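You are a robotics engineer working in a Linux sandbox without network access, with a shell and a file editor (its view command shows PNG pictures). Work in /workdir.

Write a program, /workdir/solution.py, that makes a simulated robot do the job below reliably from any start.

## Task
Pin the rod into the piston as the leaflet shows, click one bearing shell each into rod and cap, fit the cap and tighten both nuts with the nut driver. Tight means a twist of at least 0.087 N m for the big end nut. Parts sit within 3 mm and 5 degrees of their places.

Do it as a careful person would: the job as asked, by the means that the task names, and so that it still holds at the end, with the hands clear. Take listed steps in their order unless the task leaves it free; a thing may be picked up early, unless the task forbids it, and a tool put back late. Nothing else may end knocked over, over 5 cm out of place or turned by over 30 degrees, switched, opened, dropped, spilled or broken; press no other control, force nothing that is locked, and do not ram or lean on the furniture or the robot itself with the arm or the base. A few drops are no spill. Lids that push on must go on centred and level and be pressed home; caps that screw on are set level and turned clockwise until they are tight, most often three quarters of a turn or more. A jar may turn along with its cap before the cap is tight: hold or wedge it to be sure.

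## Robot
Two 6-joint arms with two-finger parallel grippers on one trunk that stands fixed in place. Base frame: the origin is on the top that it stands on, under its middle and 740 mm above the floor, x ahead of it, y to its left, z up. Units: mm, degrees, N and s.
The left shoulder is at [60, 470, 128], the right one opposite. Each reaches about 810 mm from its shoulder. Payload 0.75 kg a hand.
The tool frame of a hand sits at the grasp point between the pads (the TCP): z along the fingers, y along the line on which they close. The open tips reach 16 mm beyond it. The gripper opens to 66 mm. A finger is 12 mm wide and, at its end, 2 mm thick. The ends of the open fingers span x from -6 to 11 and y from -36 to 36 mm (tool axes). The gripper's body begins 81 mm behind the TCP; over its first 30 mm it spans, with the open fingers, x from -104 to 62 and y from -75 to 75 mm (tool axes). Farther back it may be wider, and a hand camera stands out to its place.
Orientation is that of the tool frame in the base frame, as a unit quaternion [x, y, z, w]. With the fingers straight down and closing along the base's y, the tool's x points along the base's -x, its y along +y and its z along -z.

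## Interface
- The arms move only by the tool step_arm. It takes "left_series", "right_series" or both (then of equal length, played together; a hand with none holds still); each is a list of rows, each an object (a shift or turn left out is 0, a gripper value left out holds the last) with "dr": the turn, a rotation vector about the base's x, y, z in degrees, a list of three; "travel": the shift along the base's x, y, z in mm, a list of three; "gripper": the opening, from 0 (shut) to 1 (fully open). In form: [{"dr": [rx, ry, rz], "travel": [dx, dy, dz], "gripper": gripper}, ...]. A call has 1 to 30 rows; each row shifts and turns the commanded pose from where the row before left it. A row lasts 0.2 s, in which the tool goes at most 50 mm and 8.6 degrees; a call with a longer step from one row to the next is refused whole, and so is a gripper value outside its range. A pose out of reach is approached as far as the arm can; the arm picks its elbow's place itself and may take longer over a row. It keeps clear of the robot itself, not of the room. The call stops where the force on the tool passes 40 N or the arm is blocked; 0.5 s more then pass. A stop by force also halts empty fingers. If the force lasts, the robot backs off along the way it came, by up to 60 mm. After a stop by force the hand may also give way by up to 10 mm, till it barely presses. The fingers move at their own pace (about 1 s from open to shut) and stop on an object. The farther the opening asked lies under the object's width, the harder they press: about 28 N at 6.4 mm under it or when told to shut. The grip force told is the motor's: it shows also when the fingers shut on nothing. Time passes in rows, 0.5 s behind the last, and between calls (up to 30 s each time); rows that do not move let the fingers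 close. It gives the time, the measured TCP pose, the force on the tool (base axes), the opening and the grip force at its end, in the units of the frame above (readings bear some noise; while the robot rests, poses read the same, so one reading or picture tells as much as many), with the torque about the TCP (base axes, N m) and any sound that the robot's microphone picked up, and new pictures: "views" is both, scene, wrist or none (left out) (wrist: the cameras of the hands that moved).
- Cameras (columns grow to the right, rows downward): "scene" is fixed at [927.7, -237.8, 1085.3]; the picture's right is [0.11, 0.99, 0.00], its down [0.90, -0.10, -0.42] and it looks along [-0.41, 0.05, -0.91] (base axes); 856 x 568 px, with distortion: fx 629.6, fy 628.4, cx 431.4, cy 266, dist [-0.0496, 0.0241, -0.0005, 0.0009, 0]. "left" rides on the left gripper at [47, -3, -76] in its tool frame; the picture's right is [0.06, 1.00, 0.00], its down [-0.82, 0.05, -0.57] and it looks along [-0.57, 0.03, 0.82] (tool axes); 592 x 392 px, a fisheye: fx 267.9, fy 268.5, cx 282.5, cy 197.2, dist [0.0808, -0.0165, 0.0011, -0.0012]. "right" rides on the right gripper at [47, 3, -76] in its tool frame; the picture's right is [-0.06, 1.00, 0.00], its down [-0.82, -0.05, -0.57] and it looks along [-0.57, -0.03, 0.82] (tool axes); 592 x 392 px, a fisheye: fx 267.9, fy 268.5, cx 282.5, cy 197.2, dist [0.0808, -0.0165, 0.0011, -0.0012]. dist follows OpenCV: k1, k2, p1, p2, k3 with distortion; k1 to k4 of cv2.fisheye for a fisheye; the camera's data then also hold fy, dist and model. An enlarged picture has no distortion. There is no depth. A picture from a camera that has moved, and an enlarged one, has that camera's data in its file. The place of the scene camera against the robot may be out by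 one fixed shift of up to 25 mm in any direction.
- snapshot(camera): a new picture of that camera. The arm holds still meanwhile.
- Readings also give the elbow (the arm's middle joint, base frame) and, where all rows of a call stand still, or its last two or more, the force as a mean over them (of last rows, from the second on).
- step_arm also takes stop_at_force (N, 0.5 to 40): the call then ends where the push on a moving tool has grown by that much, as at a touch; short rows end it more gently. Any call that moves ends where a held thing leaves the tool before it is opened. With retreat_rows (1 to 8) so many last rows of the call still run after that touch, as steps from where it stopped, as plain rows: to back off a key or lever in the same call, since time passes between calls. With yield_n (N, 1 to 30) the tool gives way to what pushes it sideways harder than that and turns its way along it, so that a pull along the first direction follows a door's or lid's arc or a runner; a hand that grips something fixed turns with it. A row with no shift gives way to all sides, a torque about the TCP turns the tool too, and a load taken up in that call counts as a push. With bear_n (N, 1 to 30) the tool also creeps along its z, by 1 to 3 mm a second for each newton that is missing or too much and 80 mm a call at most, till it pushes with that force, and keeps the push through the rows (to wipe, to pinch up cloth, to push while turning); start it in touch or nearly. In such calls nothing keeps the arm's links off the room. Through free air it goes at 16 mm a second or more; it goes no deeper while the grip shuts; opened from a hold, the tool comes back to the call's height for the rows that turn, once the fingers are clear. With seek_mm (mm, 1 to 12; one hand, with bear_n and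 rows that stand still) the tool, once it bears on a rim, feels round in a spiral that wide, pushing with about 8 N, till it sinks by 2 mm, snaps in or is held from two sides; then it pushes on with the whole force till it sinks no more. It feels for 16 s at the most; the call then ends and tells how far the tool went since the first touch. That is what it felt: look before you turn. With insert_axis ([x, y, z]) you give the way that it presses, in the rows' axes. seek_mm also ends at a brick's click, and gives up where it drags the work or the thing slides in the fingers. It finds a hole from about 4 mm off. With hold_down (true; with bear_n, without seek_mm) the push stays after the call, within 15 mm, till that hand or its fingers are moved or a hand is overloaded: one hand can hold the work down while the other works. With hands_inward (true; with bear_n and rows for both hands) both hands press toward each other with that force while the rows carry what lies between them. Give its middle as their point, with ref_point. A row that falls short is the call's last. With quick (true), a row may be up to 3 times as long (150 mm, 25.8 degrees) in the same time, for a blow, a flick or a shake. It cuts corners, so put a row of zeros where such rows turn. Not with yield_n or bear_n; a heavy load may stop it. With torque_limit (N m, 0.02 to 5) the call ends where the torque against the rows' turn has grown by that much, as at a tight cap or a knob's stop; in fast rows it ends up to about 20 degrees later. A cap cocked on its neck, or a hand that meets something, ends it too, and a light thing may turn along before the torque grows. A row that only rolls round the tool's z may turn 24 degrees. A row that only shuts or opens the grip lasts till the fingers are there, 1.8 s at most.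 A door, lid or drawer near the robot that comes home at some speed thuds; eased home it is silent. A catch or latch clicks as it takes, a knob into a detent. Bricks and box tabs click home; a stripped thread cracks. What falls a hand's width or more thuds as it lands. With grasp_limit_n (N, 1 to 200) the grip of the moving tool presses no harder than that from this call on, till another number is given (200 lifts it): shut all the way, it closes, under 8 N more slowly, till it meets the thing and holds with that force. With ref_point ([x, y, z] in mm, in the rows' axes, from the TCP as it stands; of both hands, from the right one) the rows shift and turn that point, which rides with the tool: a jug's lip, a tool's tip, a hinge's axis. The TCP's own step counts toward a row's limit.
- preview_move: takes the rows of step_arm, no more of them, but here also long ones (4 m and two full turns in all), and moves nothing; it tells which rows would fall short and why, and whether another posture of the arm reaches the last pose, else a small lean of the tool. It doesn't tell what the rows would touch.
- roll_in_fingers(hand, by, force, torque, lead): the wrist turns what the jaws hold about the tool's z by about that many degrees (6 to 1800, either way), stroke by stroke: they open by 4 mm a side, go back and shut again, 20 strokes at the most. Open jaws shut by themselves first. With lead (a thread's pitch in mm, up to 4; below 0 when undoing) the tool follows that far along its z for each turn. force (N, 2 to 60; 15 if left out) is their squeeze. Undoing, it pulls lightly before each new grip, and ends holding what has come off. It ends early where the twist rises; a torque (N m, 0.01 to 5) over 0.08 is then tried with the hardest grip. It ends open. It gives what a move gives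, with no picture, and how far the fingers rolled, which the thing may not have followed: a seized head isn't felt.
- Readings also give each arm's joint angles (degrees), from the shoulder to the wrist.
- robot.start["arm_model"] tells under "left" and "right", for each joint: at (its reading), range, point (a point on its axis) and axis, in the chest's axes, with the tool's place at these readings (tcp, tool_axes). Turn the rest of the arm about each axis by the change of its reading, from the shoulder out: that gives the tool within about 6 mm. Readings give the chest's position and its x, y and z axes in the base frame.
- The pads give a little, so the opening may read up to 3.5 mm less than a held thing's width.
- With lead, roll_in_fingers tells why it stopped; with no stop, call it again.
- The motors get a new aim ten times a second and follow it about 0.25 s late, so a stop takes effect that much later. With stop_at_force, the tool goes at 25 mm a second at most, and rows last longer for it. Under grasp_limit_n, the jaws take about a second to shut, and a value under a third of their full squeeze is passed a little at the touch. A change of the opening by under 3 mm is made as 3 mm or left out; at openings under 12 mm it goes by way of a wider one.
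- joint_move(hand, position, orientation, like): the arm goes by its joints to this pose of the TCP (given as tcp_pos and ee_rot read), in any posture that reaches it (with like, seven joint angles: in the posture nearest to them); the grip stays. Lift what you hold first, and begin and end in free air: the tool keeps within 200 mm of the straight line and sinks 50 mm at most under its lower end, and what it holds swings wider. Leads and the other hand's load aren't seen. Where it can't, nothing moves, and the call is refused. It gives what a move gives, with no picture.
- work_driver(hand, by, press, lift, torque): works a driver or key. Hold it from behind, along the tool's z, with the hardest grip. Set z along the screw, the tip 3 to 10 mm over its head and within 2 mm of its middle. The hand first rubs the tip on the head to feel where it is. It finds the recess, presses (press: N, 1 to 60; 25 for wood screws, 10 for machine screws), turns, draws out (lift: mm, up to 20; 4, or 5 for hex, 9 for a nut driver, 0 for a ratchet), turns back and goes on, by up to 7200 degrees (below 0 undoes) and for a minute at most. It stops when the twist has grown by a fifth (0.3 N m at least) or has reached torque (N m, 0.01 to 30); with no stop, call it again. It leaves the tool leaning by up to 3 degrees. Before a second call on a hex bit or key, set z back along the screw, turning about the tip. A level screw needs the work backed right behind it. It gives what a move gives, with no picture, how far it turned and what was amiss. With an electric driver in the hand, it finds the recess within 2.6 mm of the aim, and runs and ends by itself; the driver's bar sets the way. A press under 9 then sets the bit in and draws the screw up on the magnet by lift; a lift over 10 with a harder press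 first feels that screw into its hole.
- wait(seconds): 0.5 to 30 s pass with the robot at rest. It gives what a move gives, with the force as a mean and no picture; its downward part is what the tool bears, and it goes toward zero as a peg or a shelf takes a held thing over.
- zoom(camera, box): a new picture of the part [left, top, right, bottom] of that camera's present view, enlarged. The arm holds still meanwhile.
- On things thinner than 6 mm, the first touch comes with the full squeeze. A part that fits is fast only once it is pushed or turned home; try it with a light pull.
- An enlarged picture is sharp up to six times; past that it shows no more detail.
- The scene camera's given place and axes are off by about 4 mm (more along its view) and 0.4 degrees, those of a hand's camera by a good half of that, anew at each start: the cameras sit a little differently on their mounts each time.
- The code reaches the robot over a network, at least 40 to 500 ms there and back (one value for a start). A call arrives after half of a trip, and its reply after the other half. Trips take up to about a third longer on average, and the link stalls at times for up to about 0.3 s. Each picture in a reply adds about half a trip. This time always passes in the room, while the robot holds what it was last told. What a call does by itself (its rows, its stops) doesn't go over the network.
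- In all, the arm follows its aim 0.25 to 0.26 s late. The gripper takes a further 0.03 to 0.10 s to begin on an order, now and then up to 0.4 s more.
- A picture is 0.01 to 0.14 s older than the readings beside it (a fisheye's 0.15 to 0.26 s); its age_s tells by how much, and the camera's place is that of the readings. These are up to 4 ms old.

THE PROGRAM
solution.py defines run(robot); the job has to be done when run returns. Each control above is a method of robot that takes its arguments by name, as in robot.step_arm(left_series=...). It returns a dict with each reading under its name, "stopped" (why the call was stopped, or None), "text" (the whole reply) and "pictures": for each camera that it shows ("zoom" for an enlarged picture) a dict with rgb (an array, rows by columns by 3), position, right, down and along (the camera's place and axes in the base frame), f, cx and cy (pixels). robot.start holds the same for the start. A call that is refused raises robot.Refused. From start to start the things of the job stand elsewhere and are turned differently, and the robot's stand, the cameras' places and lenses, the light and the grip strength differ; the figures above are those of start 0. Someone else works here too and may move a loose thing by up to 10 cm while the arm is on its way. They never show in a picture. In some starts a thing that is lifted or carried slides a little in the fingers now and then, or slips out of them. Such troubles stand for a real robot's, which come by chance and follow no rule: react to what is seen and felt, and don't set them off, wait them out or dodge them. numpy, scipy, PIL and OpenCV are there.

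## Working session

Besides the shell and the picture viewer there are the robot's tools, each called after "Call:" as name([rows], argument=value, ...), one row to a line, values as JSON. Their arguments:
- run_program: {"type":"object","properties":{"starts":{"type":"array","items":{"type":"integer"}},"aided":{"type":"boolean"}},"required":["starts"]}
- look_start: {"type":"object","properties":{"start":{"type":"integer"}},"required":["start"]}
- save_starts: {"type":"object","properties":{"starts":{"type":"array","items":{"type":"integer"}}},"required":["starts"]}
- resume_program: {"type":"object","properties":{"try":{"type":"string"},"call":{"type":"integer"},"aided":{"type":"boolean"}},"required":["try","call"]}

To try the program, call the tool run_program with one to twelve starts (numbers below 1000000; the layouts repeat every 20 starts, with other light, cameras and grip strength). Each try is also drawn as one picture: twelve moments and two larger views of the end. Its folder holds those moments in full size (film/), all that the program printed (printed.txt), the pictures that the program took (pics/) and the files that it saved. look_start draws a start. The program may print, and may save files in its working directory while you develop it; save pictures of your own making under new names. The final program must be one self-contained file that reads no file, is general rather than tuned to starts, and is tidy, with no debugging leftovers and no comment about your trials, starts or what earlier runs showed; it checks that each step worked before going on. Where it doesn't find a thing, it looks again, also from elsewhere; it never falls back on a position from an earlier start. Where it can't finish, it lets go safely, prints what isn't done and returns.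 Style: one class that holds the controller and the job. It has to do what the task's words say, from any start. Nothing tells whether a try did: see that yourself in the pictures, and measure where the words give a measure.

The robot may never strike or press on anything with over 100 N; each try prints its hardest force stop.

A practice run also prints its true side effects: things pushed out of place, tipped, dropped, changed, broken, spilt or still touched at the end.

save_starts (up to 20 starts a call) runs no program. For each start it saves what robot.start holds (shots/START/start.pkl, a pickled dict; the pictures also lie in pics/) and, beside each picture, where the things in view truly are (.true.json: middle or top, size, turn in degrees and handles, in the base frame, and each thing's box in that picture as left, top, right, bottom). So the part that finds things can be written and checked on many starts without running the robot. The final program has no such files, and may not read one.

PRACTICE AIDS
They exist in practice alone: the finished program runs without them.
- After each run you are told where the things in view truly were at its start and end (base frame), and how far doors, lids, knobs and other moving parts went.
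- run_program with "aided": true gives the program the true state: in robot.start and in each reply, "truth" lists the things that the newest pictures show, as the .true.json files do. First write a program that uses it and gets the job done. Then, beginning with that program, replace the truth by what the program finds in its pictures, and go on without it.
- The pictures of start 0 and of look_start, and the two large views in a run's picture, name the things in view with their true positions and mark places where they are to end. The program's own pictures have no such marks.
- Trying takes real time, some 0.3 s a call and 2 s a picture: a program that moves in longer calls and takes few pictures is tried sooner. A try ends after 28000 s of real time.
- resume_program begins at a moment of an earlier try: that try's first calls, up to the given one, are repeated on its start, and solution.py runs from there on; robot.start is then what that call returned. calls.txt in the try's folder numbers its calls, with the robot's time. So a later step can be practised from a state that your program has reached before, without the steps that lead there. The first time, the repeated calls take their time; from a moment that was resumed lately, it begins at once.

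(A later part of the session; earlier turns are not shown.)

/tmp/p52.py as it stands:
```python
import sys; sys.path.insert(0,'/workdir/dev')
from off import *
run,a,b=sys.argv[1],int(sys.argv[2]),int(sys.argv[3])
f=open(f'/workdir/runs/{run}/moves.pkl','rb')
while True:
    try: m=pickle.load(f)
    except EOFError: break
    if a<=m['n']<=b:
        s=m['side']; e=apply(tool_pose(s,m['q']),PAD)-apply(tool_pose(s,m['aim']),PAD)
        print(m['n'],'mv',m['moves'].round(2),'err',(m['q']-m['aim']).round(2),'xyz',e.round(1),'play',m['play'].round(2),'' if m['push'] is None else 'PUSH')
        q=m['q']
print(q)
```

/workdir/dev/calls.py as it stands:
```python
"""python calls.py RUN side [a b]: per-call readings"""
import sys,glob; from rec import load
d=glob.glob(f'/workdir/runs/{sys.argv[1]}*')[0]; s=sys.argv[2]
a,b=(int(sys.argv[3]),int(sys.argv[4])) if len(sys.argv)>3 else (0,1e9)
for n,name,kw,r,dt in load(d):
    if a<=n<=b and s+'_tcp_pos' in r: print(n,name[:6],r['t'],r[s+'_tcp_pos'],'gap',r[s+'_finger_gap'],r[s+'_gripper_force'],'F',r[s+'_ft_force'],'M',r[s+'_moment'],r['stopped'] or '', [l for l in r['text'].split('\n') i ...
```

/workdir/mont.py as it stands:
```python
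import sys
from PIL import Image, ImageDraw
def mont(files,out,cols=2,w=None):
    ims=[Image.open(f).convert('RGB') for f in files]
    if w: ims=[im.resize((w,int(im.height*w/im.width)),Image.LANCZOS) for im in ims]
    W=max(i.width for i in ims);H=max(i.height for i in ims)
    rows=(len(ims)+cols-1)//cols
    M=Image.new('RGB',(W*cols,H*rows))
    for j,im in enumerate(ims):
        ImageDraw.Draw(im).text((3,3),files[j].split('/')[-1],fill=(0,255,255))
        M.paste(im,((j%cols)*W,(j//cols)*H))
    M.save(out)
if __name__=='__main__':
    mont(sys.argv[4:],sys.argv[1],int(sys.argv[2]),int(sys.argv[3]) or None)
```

```bash
cd /workdir; grep -n "STEP 5" -A75 runs/068_start58/log.txt | cut -c1-190; grep -E "TROUBLE|located|SOUND" runs/068_start58/log.txt | cut -c1-200
```

```text
187:[289 t348] === STEP 5 clicking a shell into the rod
188-[289 t348] choose shell 2 rd 6.0 20.4 tilt 75 head 90 x [-0.   -0.26 -0.97] at [ -40. -302.   50.] 0.2s
189-[291 t356] travel left tilt 9 head -26 x [-0.9   0.4  -0.16] at [-251.  326.  337.] 0.1s
190-[292 t362] travel right tilt 75 head 90 x [-0.   -0.26 -0.97] at [ -41. -342.   61.] 0.0s
191-[294 t363] look right ok shell 2:0.89/34 board:0.83/364 piston:1.00/8 shell 1:0.84/57 0.1s
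192-[294 t363]       right [ 2.18  0.97  0.58 -0.16 -0.25 -0.01]
193-[296 t364] look right FAIL board:0.77/274 shell 2:0.41/34 0.4s
194-[298 t364] look scene ok board:0.94/1219 0.0s
195-[298 t364] follow_board [-0.07 -0.48 -0.    0.    0.    0.02]
196-[298 t364]    offset shell 2 [ 0.02 -0.49  0.   -0.    0.    0.02]
197-[298 t364] look right ok board:0.76/263 shell 2:1.00/85 0.1s
198-[298 t364]       shell 2 [ 0.02 -1.41 -0.33 -2.16 -0.07  0.11]
199-[301 t367] look right ok board:0.78/225 shell 2:1.00/85 0.1s
200-[303 t369] settle right 0.61 in 2
201-[305 t371] settle right 0.80 in 1
202-[306 t372] fingers right 0 -> 19.8 force 28.9
203-[311 t375] look right ok board:0.67/250 shell 2:0.93/93 0.1s
204-[311 t375]       shell 2 [-0.3   0.23  0.34  0.85  0.11  0.57]
205-[312 t380] travel right tilt 74 head 89 x [-0.   -0.27 -0.96] at [  1. -32. 211.] 0.1s
206-[315 t382] look right scene ok rod:0.94/535 board:0.95/1439 shell 2:0.60/142 1.2s
207-[315 t382]       rod [ 1.3  -0.54  0.01 -0.04 -0.16  0.12]
208-[319 t386] look right ok rod:0.92/126 board:0.90/132 shell 2:0.85/57 0.1s
209-[324 t390] settle right 0.43 in 5
210-[325 t391] advance shell 2 to [  1.11  -0.98 174.28] short -0.5 off [ 0.37  0.65 -0.46  0.15  0.55 -0.07]
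211-[327 t392] fingers right 30 -> 29.8 force 0.2
212-[331 t394] look right scene ok rod:0.97/466 board:0.94/1412 shell 2:0.82/120 0.1s
213-[331 t394]       shell 2 [ 0.07  0.06 -0.02 -0.59  0.29  0.79]
214-[331 t394]    offset shell 2 [ 0.07  0.06  0.58 -0.59  0.29  0.79]
215-[332 t401] travel right tilt 59 head 15 x [0.49 0.13 0.86] at [-12.  -7. 176.] 0.3s
216-[334 t402] look right ok rod:0.82/254 board:0.97/224 0.1s
217-[335 t403] settle right 0.48 in 1
218-[337 t405]    push [-0. -0. -8.] miss [-3.29  2.36  2.59] at [ -0.31   1.79 150.26] F [4.1, 3.0, 5.5]
219-[338 t406]    push [ -0.  -0. -14.] miss [-1.95  3.62  2.13] at [  1.02   3.04 149.8 ] F [-4.8, -6.3, 15.4]
220-[339 t406]    push [ -0.  -0. -19.] miss [-5.06  3.94  2.21] at [ -2.09   3.36 149.88] F [4.3, 6.1, 15.5]
221-[340 t407]    push [ -0.  -0. -24.] miss [-13.84   9.74  -8.1 ] at [-10.87   9.16 139.57] F [-14.1, -17.5, 19.8]
222-[341 t408]    push [ -0.  -0. -29.] miss [-13.89   9.64  -8.09] at [-10.92   9.06 139.58] F [-5.1, -2.1, 19.8]
223-[346 t411] look right scene FAIL rod:0.53/321 board:0.91/1373 shell 2:0.30/55 1.1s
224-[346 t411]       shell 2 [-0.13  0.12 -0.09 -1.47  0.08  0.01]
225-[346 t411]       rod [-1.33  0.15 -0.2  -0.23 -0.58  0.11]
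226-[348 t411] look scene ok board:0.94/1223 0.0s
227-[348 t411] follow_board [ 0.04 -0.34 -0.    0.    0.    0.01]
228-[348 t411]    offset shell 2 [ 0.04 -0.35  0.    0.   -0.    0.01]
229-[348 t411]    offset rod [ 0.04 -0.35  0.    0.   -0.    0.01]
230-[348 t411] look right scene FAIL rod:0.93/552 board:0.93/1391 shell 2:0.40/88 1.3s
231-[348 t411]       shell 2 [ 0.53 -0.3   0.39 -0.7  -0.21 -0.04]
232-[348 t411]       rod [-0.04  2.62 -0.   -1.28 -0.   -0.04]
233-[348 t411] TROUBLE Unfinished('the shell 2 is not where it should be') miss_thing:1229 < expect:1893 < press_shell:2494 < fit_shell:2460 < logged:70
234-[352 t423] travel right tilt 13 head 0 x [-0.84 -0.5  -0.19] at [-245. -386.  338.] 0.1s
235-[354 t423] look scene ok board:0.93/1245 0.0s
236-[354 t423] follow_board [ 0.   -0.01 -0.    0.    0.   -0.  ]
237-[356 t431] travel right tilt 53 head 31 x [-0.41  0.9   0.14] at [-96. -19. 207.] 0.0s
238-[358 t432] look right ok board:0.91/610 piston:0.84/158 shell 1:0.85/28 0.0s
239-[358 t432]       right [-0.68 -0.12 -0.43 -0.06  0.08 -0.12]
240-[360 t432] rediscover shell 2 False  2.2s
241-[360 t432] inspect shell 2 [  0.  -0. 153.]
242-[361 t437] travel right tilt 39 head 39 x [-0.52  0.85  0.11] at [-95. -24. 141.] 0.0s
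243-[363 t438] look right ok board:0.93/764 piston:0.87/235 shell 1:0.93/14 0.0s
244-[364 t438] rediscover shell 2 False  0.3s
245-[365 t438] rediscover shell 2 False  0.4s
246-[366 t446] travel right tilt 13 head 0 x [-0.84 -0.5  -0.19] at [-246. -385.  338.] 0.0s
247-[368 t456] travel right tilt 27 head 16 x [ 0.42 -0.9   0.08] at [ -76. -262.  192.] 0.0s
248-[370 t456] look right ok board:0.89/644 piston:0.81/29 shell 1:0.89/42 cap:0.84/26 driver:0.88/15 0.1s
249-[370 t456]       right [ 0.61  0.09 -0.27 -0.01 -0.09 -0.18]
250-[372 t456] rediscover shell 2 False  2.6s
251-[373 t463] travel right tilt 13 head 2 x [-0.84 -0.5  -0.2 ] at [-247. -387.  341.] 0.0s
252-[374 t463] inspect shell 2 [  60 -138   20]
253-[375 t470] travel right tilt 35 head 35 x [ 0.68 -0.73  0.1 ] at [  18. -221.  148.] 0.0s
254-[377 t471] look right ok cap:0.68/25 board:0.93/708 piston:0.76/28 shell 1:0.98/63 0.1s
255-[378 t471] rediscover shell 2 False  0.4s
256-[379 t471] rediscover shell 2 False  0.4s
257-[380 t479] travel right tilt 13 head 0 x [-0.84 -0.5  -0.19] at [-245. -386.  340.] 0.0s
258-[382 t490] travel left tilt 50 head -71 x [-0.9  -0.42  0.13] at [ 58. 100. 154.] 0.0s
259-[384 t491] look left ok board:0.92/267 piston:1.00/3 0.0s
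260-[386 t491] rediscover shell 2 False  3.3s
261-[386 t491] inspect shell 2 [-201 -276   20]
262-[387 t499] travel left tilt 9 head -25 x [-0.91  0.4  -0.15] at [-249.  326.  336.] 0.0s
[348 t411] TROUBLE Unfinished('the shell 2 is not where it should be') miss_thing:1229 < expect:1893 < press_shell:2494 < fit_shell:2460 < logged:70
[433 t612] located shell 2 [117.82  17.21  38.5    0.01  -0.02  -3.92]
[447 t631] TROUBLE Unfinished('the shell 2 is not where it should be') miss_thing:1229 < expect:1893 < grasp:1868 < take_askew:2196 < eases:2133
[509 t788] located shell 2 [117.93 -55.88  38.51  -0.    -0.     2.2 ]
[523 t811] TROUBLE Unfinished('the shell 2 is not where it should be') miss_thing:1229 < expect:1893 < grasp:1868 < take_askew:2196 < eases:2133
[618 t1039] located shell 2 [  59.61 -254.62   15.    180.     -0.71    0.02]
[633 t1053] TROUBLE Unfinished('the shell 2 is not where it should be') miss_thing:1229 < expect:1893 < grasp:1868 < fetch:2117 < lay_shell:2466
[781 t1337] TROUBLE Missing('the shell 2 is not to be found') locate:2211 < locate:94 < sits:2283 < lies_in:2454 < fit_shell:2456
[936 t1649] TROUBLE Missing('the shell 2 is not to be found') locate:2211 < locate:94 < sits:2283 < lies_in:2454 < fit_shell:2456
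```

```bash
cd /workdir; grep -n "STEP 3" -A62 runs/068_start59/log.txt | grep -v "      " | cut -c1-200; echo; grep -n "STEP 12" -A40 runs/068_start60/log.txt | grep -v "      "| cut -c1-230; sed -n 176,225p src/d_arm.py
```

```text
125:[209 t259] === STEP 3 putting the pin in
126-[209 t259] choose pin rh 10.5 18 tilt 28 head 43 x [-0.94  0.12 -0.32] at [  63. -154.   44.] 2.8s
127-[211 t270] travel left tilt 13 head -6 x [-0.89  0.41 -0.21] at [-249.  325.  339.] 0.1s
128-[212 t275] travel right tilt 28 head 44 x [-0.94  0.11 -0.32] at [  48. -166.   79.] 0.0s
129-[214 t276] look right ok shell 1:0.75/48 board:0.94/356 pin:0.93/96 0.1s
130-[216 t277] look right ok board:0.93/139 pin:0.94/195 0.1s
131-[219 t279] look right ok board:0.88/107 pin:0.94/193 0.1s
132-[221 t281] settle right 0.51 in 2
133-[225 t285] settle right 0.44 in 3
134-[226 t286] fingers right 0 -> 16.7 force 32.8
135-[231 t289] look right ok board:0.77/137 pin:0.98/206 0.1s
137-[232 t292] STOP stopped in row 7 (right hand): the held thing left the tool; the commanded pose is now the measured one
138-[232 t292] TROUBLE Unfinished('the pin slipped out of the fingers') miss_thing:1229 < take_in:1220 < take_in:19 < play:1573 < follow:1611
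139-[236 t296] fingers right 25 -> 25.0 force 0.0
140-[238 t301] travel right tilt 12 head 17 x [-0.88 -0.43 -0.2 ] at [-249. -386.  339.] 0.0s
141-[240 t301] look scene ok board:0.92/1213 0.0s
142-[240 t301] follow_board [ 0.04 -0.15  0.   -0.   -0.    0.02]
143-[242 t308] travel right tilt 48 head 46 x [ 0.79 -0.6   0.13] at [  12. -182.  245.] 0.0s
144-[244 t309] look right ok shell 1:1.00/40 driver:0.90/19 piston:0.93/28 shell 2:0.95/35 board:0.91/532 cap:0.82/31 0.0s
145-[246 t309] rediscover pin False  1.9s
146-[246 t309] inspect pin [ 48. -97. 187.]
147-[247 t314] travel right tilt 39 head 54 x [ 0.87 -0.48  0.1 ] at [  31. -194.  143.] 0.0s
148-[249 t315] look right ok piston:0.98/47 shell 2:0.33/3 board:0.93/696 shell 1:0.94/61 0.0s
149-[250 t315] rediscover pin True [  26.54   27.36 -180.72    6.09   17.12   82.15] 0.3s
150-[250 t315] located pin [114.73 -42.06  24.01   0.02  -0.02  90.16]
151-[250 t315] choose pin NONE 0.0 2.5s
152-[250 t315] sift pin left 37 1309.3 [ 41. -33.   6. 266.] tilt 72 head -53 x [-0.14  0.28 -0.95] at [109. -35.  30.] [-32.  70.  35. -84.  21.  90.] 1.7s
153-[250 t315] sift pin left 37 1093.6 [ 20. -27. -16. 412.] tilt 72 head -55 x [-0.18  0.26 -0.95] at [108. -33.  31.] [-31.  70.  35. -82.  24.  85.] 1.8s
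154-[250 t315] sift pin left 37 2196.9 [  4. -62.  -5.  81.] tilt 73 head -41 x [ 0.53  0.78 -0.34] at [105. -60.  28.] [-38.  72.  32. -32.   6.  99.] 1.1s
155-[250 t315] sift pin left 66 1077.5 [-50. -17.   5.  46.] tilt 73 head -55 x [-0.2   0.23 -0.95] at [108. -33.  31.] [-31.  70.  35. -86.  24.  88.] 2.1s
156-[250 t315] sift pin right 37 549.4 [-33. -79.  -8.  61.] tilt 58 head 54 x [-0.03 -0.59 -0.81] at [110. -50.  32.] [ 31.  69.  28.  41.  34. -65.] 1.3s
157-[250 t315] sift pin right 37 478.1 [ -7. -79.  16. 205.] tilt 64 head 59 x [ 0.08 -0.53 -0.84] at [108. -53.  33.] [ 29.  68.  33.  60.  33. -87.] 1.3s
158-[250 t315] sift pin right 37 86.8 [-26. -14. -10.  92.] tilt 55 head 54 x [ 0.11 -0.7  -0.71] at [109. -69.  32.] [ 29.  66.  32.  38.  36. -74.] 2.5s
159-[250 t315] sift pin right 66 571.4 [ 36. -42. -20.  18.] tilt 64 head 58 x [-0.38 -0.28 -0.89] at [110. -51.  33.] [ 29.  69.  33.  60.  32. -56.] 1.9s
160-[250 t315] TROUBLE Unfinished('no hand can bring the pin to its place') check:1225 < fetch:2113 < insert_pin:2400 < logged:70
161-[253 t340] travel right tilt 12 head 18 x [-0.88 -0.44 -0.2 ] at [-249. -385.  340.] 0.0s
162-[255 t340] look scene ok board:0.93/1201 0.0s
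163-[255 t340] follow_board [ 0.01  0.    0.   -0.   -0.    0.  ]
164-[256 t340] choose pin NONE 0.0 2.4s
165-[256 t340] sift pin left 37 1309.9 [ 41. -33.   6. 266.] tilt 72 head -53 x [-0.14  0.28 -0.95] at [109. -35.  30.] [-32.  70.  35. -84.  21.  90.] 1.6s
166-[256 t340] sift pin left 37 1094.1 [ 20. -27. -16. 412.] tilt 72 head -55 x [-0.18  0.26 -0.95] at [108. -33.  31.] [-31.  70.  35. -82.  24.  85.] 1.8s
167-[256 t340] sift pin left 37 2083.0 [ 2. 59.  5. 80.] tilt 72 head -38 x [-0.51 -0.8   0.31] at [109. -55.  26.] [ -38.   72.   32.    3.    6. -116.] 1.1s
168-[256 t340] sift pin left 66 1070.7 [-51. -17.   4.  46.] tilt 72 head -55 x [-0.19  0.24 -0.95] at [108. -33.  31.] [-31.  70.  35. -85.  24.  87.] 1.9s
169-[256 t340] sift pin right 37 547.6 [-24. -80.  -3.  61.] tilt 61 head 58 x [ 0.07 -0.57 -0.82] at [110. -51.  32.] [ 29.  70.  29.  51.  35. -78.] 1.2s
170-[256 t340] sift pin right 37 466.0 [ -5. -78.  19. 205.] tilt 64 head 59 x [ 0.1  -0.54 -0.83] at [108. -53.  33.] [ 29.  68.  34.  60.  33. -89.] 1.3s
171-[256 t340] sift pin right 37 88.2 [-25. -14. -10.  92.] tilt 54 head 54 x [ 0.11 -0.71 -0.7 ] at [109. -69.  33.] [ 29.  67.  30.  36.  38. -72.] 2.5s
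172-[256 t340] sift pin right 66 566.6 [ 37. -42. -18.  18.] tilt 64 head 58 x [-0.37 -0.28 -0.88] at [110. -51.  33.] [ 29.  69.  33.  58.  32. -55.] 1.9s
173-[256 t340] TROUBLE Unfinished('no hand can bring the pin to its place') check:1225 < fetch:2113 < insert_pin:2400 < logged:70
174-[260 t358] look scene ok board:0.93/1199 0.0s
175-[260 t358] follow_board [-0.  0.  0. -0. -0. -0.]
176-[261 t358] choose pin NONE 0.0 2.7s
177-[261 t358] sift pin left 37 1309.7 [ 41. -33.   6. 266.] tilt 72 head -53 x [-0.14  0.28 -0.95] at [109. -35.  30.] [-32.  70.  35. -84.  21.  90.] 1.8s
178-[261 t358] sift pin left 37 1094.0 [ 20. -27. -16. 412.] tilt 72 head -55 x [-0.18  0.26 -0.95] at [108. -33.  31.] [-31.  70.  35. -82.  24.  85.] 2.2s
179-[261 t358] sift pin left 37 2082.9 [ 2. 59.  5. 80.] tilt 72 head -38 x [-0.51 -0.8   0.31] at [109. -55.  26.] [ -38.   72.   32.    3.    6. -116.] 1.2s
180-[261 t358] sift pin left 66 1070.5 [-51. -17.   4.  46.] tilt 72 head -55 x [-0.19  0.24 -0.95] at [108. -33.  31.] [-31.  70.  35. -85.  24.  87.] 2.2s
181-[261 t358] sift pin right 37 547.5 [-24. -80.  -3.  61.] tilt 61 head 58 x [ 0.07 -0.57 -0.82] at [110. -51.  32.] [ 29.  70.  29.  51.  35. -78.] 1.4s
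182-[261 t358] sift pin right 37 465.9 [ -5. -78.  19. 205.] tilt 64 head 59 x [ 0.1  -0.54 -0.83] at [108. -53.  33.] [ 29.  68.  34.  60.  33. -89.] 1.4s
183-[261 t358] sift pin right 37 88.2 [-25. -14. -10.  92.] tilt 54 head 54 x [ 0.11 -0.71 -0.7 ] at [109. -69.  33.] [ 29.  67.  30.  36.  38. -72.] 2.8s
184-[261 t358] sift pin right 66 566.5 [ 37. -42. -18.  18.] tilt 64 head 58 x [-0.37 -0.28 -0.88] at [110. -51.  33.] [ 29.  69.  33.  58.  32. -55.] 2.1s
185-[261 t358] TROUBLE Unfinished('no hand can bring the pin to its place') check:1225 < fetch:2113 < insert_pin:2400 < logged:70
186-[265 t379] look scene ok board:0.92/1199 0.0s
187-[265 t379] follow_board [ 0. -0.  0. -0. -0.  0.]

671:[1070 t1865] === STEP 12 putting the driver back
672-[1070 t1865] choose driver ld 4.5 30.5 tilt 59 head -65 x [-0.21  0.47 -0.86] at [ -3. -30. 248.] 0.3s
673-[1071 t1870] travel right tilt 8 head 29 x [-0.88 -0.45 -0.14] at [-249. -388.  336.] 0.0s
674-[1072 t1875] travel left tilt 59 head -65 x [-0.2   0.47 -0.86] at [-19.   2. 270.] 0.0s
675-[1074 t1876] look left ok board:0.99/115 0.0s
676-[1076 t1878] look left ok board:0.92/192 driver:0.85/175 0.1s
678-[1079 t1881] look left ok board:0.94/219 driver:0.81/166 0.0s
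679-[1080 t1883] settle left 0.30 in 1
680-[1081 t1884] fingers left 0 -> 26.9 force 32.9
681-[1086 t1889] look left ok board:0.95/257 driver:0.89/160 0.1s
683-[1087 t1892] STOP stopped in row 7 (left hand): the force on the tool passed its limit at 40 N (the readings are from after the stop); the commanded pose is now the measured one
684-[1087 t1892] TROUBLE Unfinished('the left arm did not get to its goal') check:1225 < travel:1778 < travel:60 < stow_driver:2699 < logged:70
685-[1090 t1895] advance driver to [ -2.54 -26.57 199.  ] short 4.8 off [-0.01 -0.   -4.78 -0.29 -0.4  -0.23]
686-[1091 t1896] advance driver to [ -2.63 -26.41 202.22] short 7.6 off [-0.1  -0.05 -7.63 -0.4  -0.64  0.28]
687-[1093 t1898] fingers left 44 -> 43.9 force 0.1
688-[1095 t1904] travel left tilt 10 head -44 x [-0.85  0.5  -0.17] at [-252.  324.  336.] 0.0s
689-[1097 t1904] look scene ok board:0.95/1354 0.0s
690-[1097 t1904] follow_board [ 0.03 -0.32 -0.    0.   -0.    0.06]
691-[1099 t1911] travel left tilt 51 head -57 x [-0.77 -0.63  0.13] at [-78.  30. 292.] 0.0s
692-[1101 t1913] look left ok board:0.92/451 piston:0.63/67 0.0s
693-[1103 t1913] rediscover driver False  17.7s
694-[1103 t1913] inspect driver [ -1. -28. 239.]
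695-[1104 t1936] travel left tilt 39 head -45 x [-0.6  -0.79  0.11] at [-97.   5. 139.] 0.0s
696-[1106 t1938] look left ok board:0.92/634 piston:0.61/155 0.0s
697-[1107 t1938] rediscover driver False  0.2s
698-[1108 t1938] rediscover driver False  0.2s
699-[1109 t1946] travel left tilt 10 head -43 x [-0.85  0.5  -0.17] at [-253.  324.  337.] 0.0s
700-[1111 t1956] travel left tilt 44 head -76 x [-0.93 -0.36  0.12] at [-110.   54.  177.] 0.0s
701-[1113 t1958] look left ok board:0.92/677 piston:0.71/122 0.0s
702-[1115 t1958] rediscover driver False  6.6s
703-[1116 t1970] travel left tilt 10 head -42 x [-0.85  0.5  -0.17] at [-253.  324.  335.] 0.0s
704-[1117 t1970] inspect driver [-84 -60  20]
705-[1118 t1976] travel left tilt 36 head -84 x [-0.96 -0.25  0.1 ] at [-135.   18.  146.] 0.0s
706-[1120 t1977] look left ok board:0.93/734 piston:0.63/138 0.0s
707-[1121 t1977] rediscover driver False  0.2s
708-[1122 t1977] rediscover driver False  0.2s
709-[1123 t1984] travel left tilt 10 head -43 x [-0.85  0.5  -0.17] at [-252.  324.  337.] 0.0s
710-[1125 t1994] travel left tilt 44 head -76 x [-0.93 -0.35  0.12] at [-108.   54.  190.] 0.0s
711-[1127 t1996] look left ok board:0.94/686 piston:0.66/105 0.0s
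                   clearance(np.linalg.solve(fore, tool), hand_body(66), OWN_FOREARM, max(far - 20, 0)) + 20], 0)


def between(a, b, step):
    """Postures from a to b, without a, about step mm apart."""
    return np.linspace(a, b, int(norm((b - a) * LEVERS) / step) + 2)[1:]


def plan_path(start, goal, room, margin):
    """Postures between which the arm can go straight and keep the margin (less near ends that have less), or None."""
    ends = np.array([start, goal])
    have = room(ends) - 0.5
    dice = np.random.default_rng(0)

    def free_part(a, b):
        way = between(a, b, 14)
        away = np.linalg.norm((way[:, None] - ends) * LEVERS, axis=2)
        good = room(way) >= np.minimum(margin, (have + 0.15 * np.maximum(away - 25, 0)).min(1))
        return way if good.all() else way[:good.argmin()]

    def free(a, b):
        way = free_part(a, b)
        return len(way) and np.allclose(way[-1], b)

    def grow(tree, aim):
        near = min(tree, key=lambda path: norm((path[-1] - aim) * LEVERS))
        way = free_part(near[-1], aim)
        arrived = len(way) and np.allclose(way[-1], aim)
        if len(way) > 2 or arrived:
            tree.append(near + [way[-1 if arrived else -2]])
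        return arrived

    trees = [[start]], [[goal]]
    path = [start, goal] if free(start, goal) else None
    for count in range(400 * (path is None)):
        tree, other = trees[count % 2], trees[1 - count % 2]
        aim = start + (goal - start) * dice.random() + dice.normal(size=6) * (40 + count) / np.sqrt(LEVERS * 3)
        aim = (aim - [0, 15, 0, 0, 0, 0]).clip(*JOINT_RANGE.T)
        grow(tree, aim)
        if len(tree) > 1 and grow(other, tree[-1][-1]):
            path = trees[0][-1] + trees[1][-1][-2::-1]
            break
    for _ in range(30 * (path is not None and len(path) > 2)):
        i, j = np.sort(dice.choice(len(path) - 1, 2, replace=False))
        a, b = (path[k] + (path[k + 1] - path[k]) * share
                for k, share in zip((i, j), dice.uniform(-0.3, 1.3, 2).clip(0, 1)))
        if free(a, b):
            path = path[:i + 1] + [a, b] + path[j + 1:]
    return path
```

```bash
cd /workdir/dev; python calls.py 068_start60 left 1079 1094 | cut -c1-170; python /tmp/p52.py 068_start60 1079 1094 | cut -c1-220; sed -n 680,683p ../runs/068_start60/log.txt; cd ..; python mont.py pics/m.png 2 900 runs/068_start60/look_1079_left.jpg runs/068_start60/look_1086_left.jpg runs/068_start60/look_1103_left_re.jpg runs/068_start60/look_1103_scene_re.jpg runs/068_start59/look_0250_right_re.jpg runs/068_start70/look_0038_left.jpg
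```

```text
1080 joint_ 1882.9 [547.2, -5.5, 246.4] gap 43.9 0.0 F [-11.1, 9.3, -3.8] M [-0.19, -0.1, 0.08]  []
1081 step_a 1884.4 [547.9, -5.6, 247.1] gap 26.9 32.9 F [-11.9, 9.4, 0.4] M [-0.19, -0.1, 0.19]  []
1082 joint_ 1885.5 [548.7, -5.2, 247.5] gap 26.9 32.8 F [-13.8, 10.3, -3.4] M [-0.22, -0.08, 0.14]  []
1083 joint_ 1886.5 [549.3, -4.6, 248.4] gap 26.9 32.7 F [-14.3, 10.7, -5.5] M [-0.19, -0.14, 0.15]  []
1084 joint_ 1887.6 [549.5, -2.4, 256.5] gap 26.9 33.4 F [-9.9, 7.4, -15.5] M [-0.34, -0.23, 0.29]  []
1085 wait 1889.0 [549.5, -2.2, 256.8] gap 26.9 32.5 F [-10.1, 8.0, -14.4] M [-0.29, -0.1, 0.22]  []
1087 step_a 1891.8 [547.6, 0.3, 251.1] gap 26.9 33.4 F [-12.7, 7.9, -6.3] M [-0.29, -0.2, 0.2] stopped in row 7 (left hand): the force on the tool passed its limit at 40 
1088 joint_ 1892.9 [547.7, 0.1, 250.8] gap 26.9 33.3 F [8.7, -5.2, 0.6] M [0.05, 0.15, -0.11]  []
1089 joint_ 1894.0 [547.6, -0.0, 250.8] gap 26.9 33.4 F [8.0, -5.7, 1.1] M [0.02, 0.14, -0.08]  []
1090 joint_ 1895.1 [548.0, -0.0, 251.0] gap 26.9 32.6 F [-15.3, 10.4, -7.9] M [-0.24, -0.15, 0.2]  []
1091 joint_ 1896.2 [548.7, -0.2, 251.5] gap 26.9 32.9 F [-14.5, 9.7, -9.9] M [-0.27, -0.18, 0.22]  []
1092 joint_ 1897.3 [548.8, -0.4, 251.3] gap 26.9 33.4 F [6.7, -5.2, 1.9] M [0.16, 0.19, -0.08]  []
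1093 step_a 1898.5 [549.1, 0.2, 250.4] gap 43.9 0.1 F [-6.5, 4.2, -3.4] M [-0.01, -0.19, 0.07]  []
1094 joint_ 1899.7 [538.8, 28.3, 269.5] gap 43.9 0.0 F [13.3, -10.5, 3.4] M [0.18, 0.08, -0.09]  []
1080 mv [-0.71  3.25 -4.13  1.52  0.22 -2.03] err [-0.01  0.06 -0.21  0.16  0.23 -0.11] xyz [-0.2 -0.1  0.2] play [-0.04  0.01  0.01  0.01 -0.02  0.01] 
1082 mv [ 0.    0.09 -1.12  0.63  0.84 -0.86] err [ 0.12  0.32  0.07 -0.18  0.27  0.23] xyz [ 0.4  0.6 -4.8] play [-0.03  0.01  0.01  0.01 -0.02  0.01] PUSH
1083 mv [-0.06  0.   -1.56  0.88  0.99 -1.22] err [ 0.05  0.27  0.63  0.15 -0.14  0.14] xyz [ 0.7  0.9 -8.1] play [-0.03  0.01  0.01  0.01 -0.02  0.01] 
1084 mv [-0.11 -0.19 -2.32  0.72  1.19 -1.36] err [ 0.16  0.25  0.34  1.02  0.79 -0.88] xyz [ 0.8  3.6 -9.1] play [-0.03  0.01  0.01  0.01 -0.02  0.01] 
1090 mv [ 0.    0.13 -1.19  0.59  0.86 -0.85] err [ 0.06  0.39 -0.03 -0.14  0.27  0.22] xyz [ 0.2 -0.1 -4.9] play [-0.03  0.01  0.01  0.01 -0.02  0.01] PUSH
1091 mv [ 0.    0.26 -2.    0.9   1.43 -1.34] err [-0.07  0.28  0.6   0.28 -0.31 -0.29] xyz [ 0.4 -0.1 -7.7] play [-0.03  0.01  0.01  0.01 -0.02  0.01] PUSH
1094 mv [ 1.65 -6.84  8.11 -2.01 -0.11  2.79] err [ 0.16  0.1  -0.23  0.01  0.11 -0.27] xyz [1.5 1.  0.3] play [-0.1   0.01  0.01 -0.   -0.03  0.04] 
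[-35.75  30.13  55.25 -32.53  47.14  37.66]
[1081 t1884] fingers left 0 -> 26.9 force 32.9
[1086 t1889] look left ok board:0.95/257 driver:0.89/160 0.1s
[1086 t1889]       driver [ 0.45  0.43 -0.    0.02 -0.82 -0.1 ]
[1087 t1892] STOP stopped in row 7 (left hand): the force on the tool passed its limit at 40 N (the readings are from after the stop); the commanded pose is now the measured one
```

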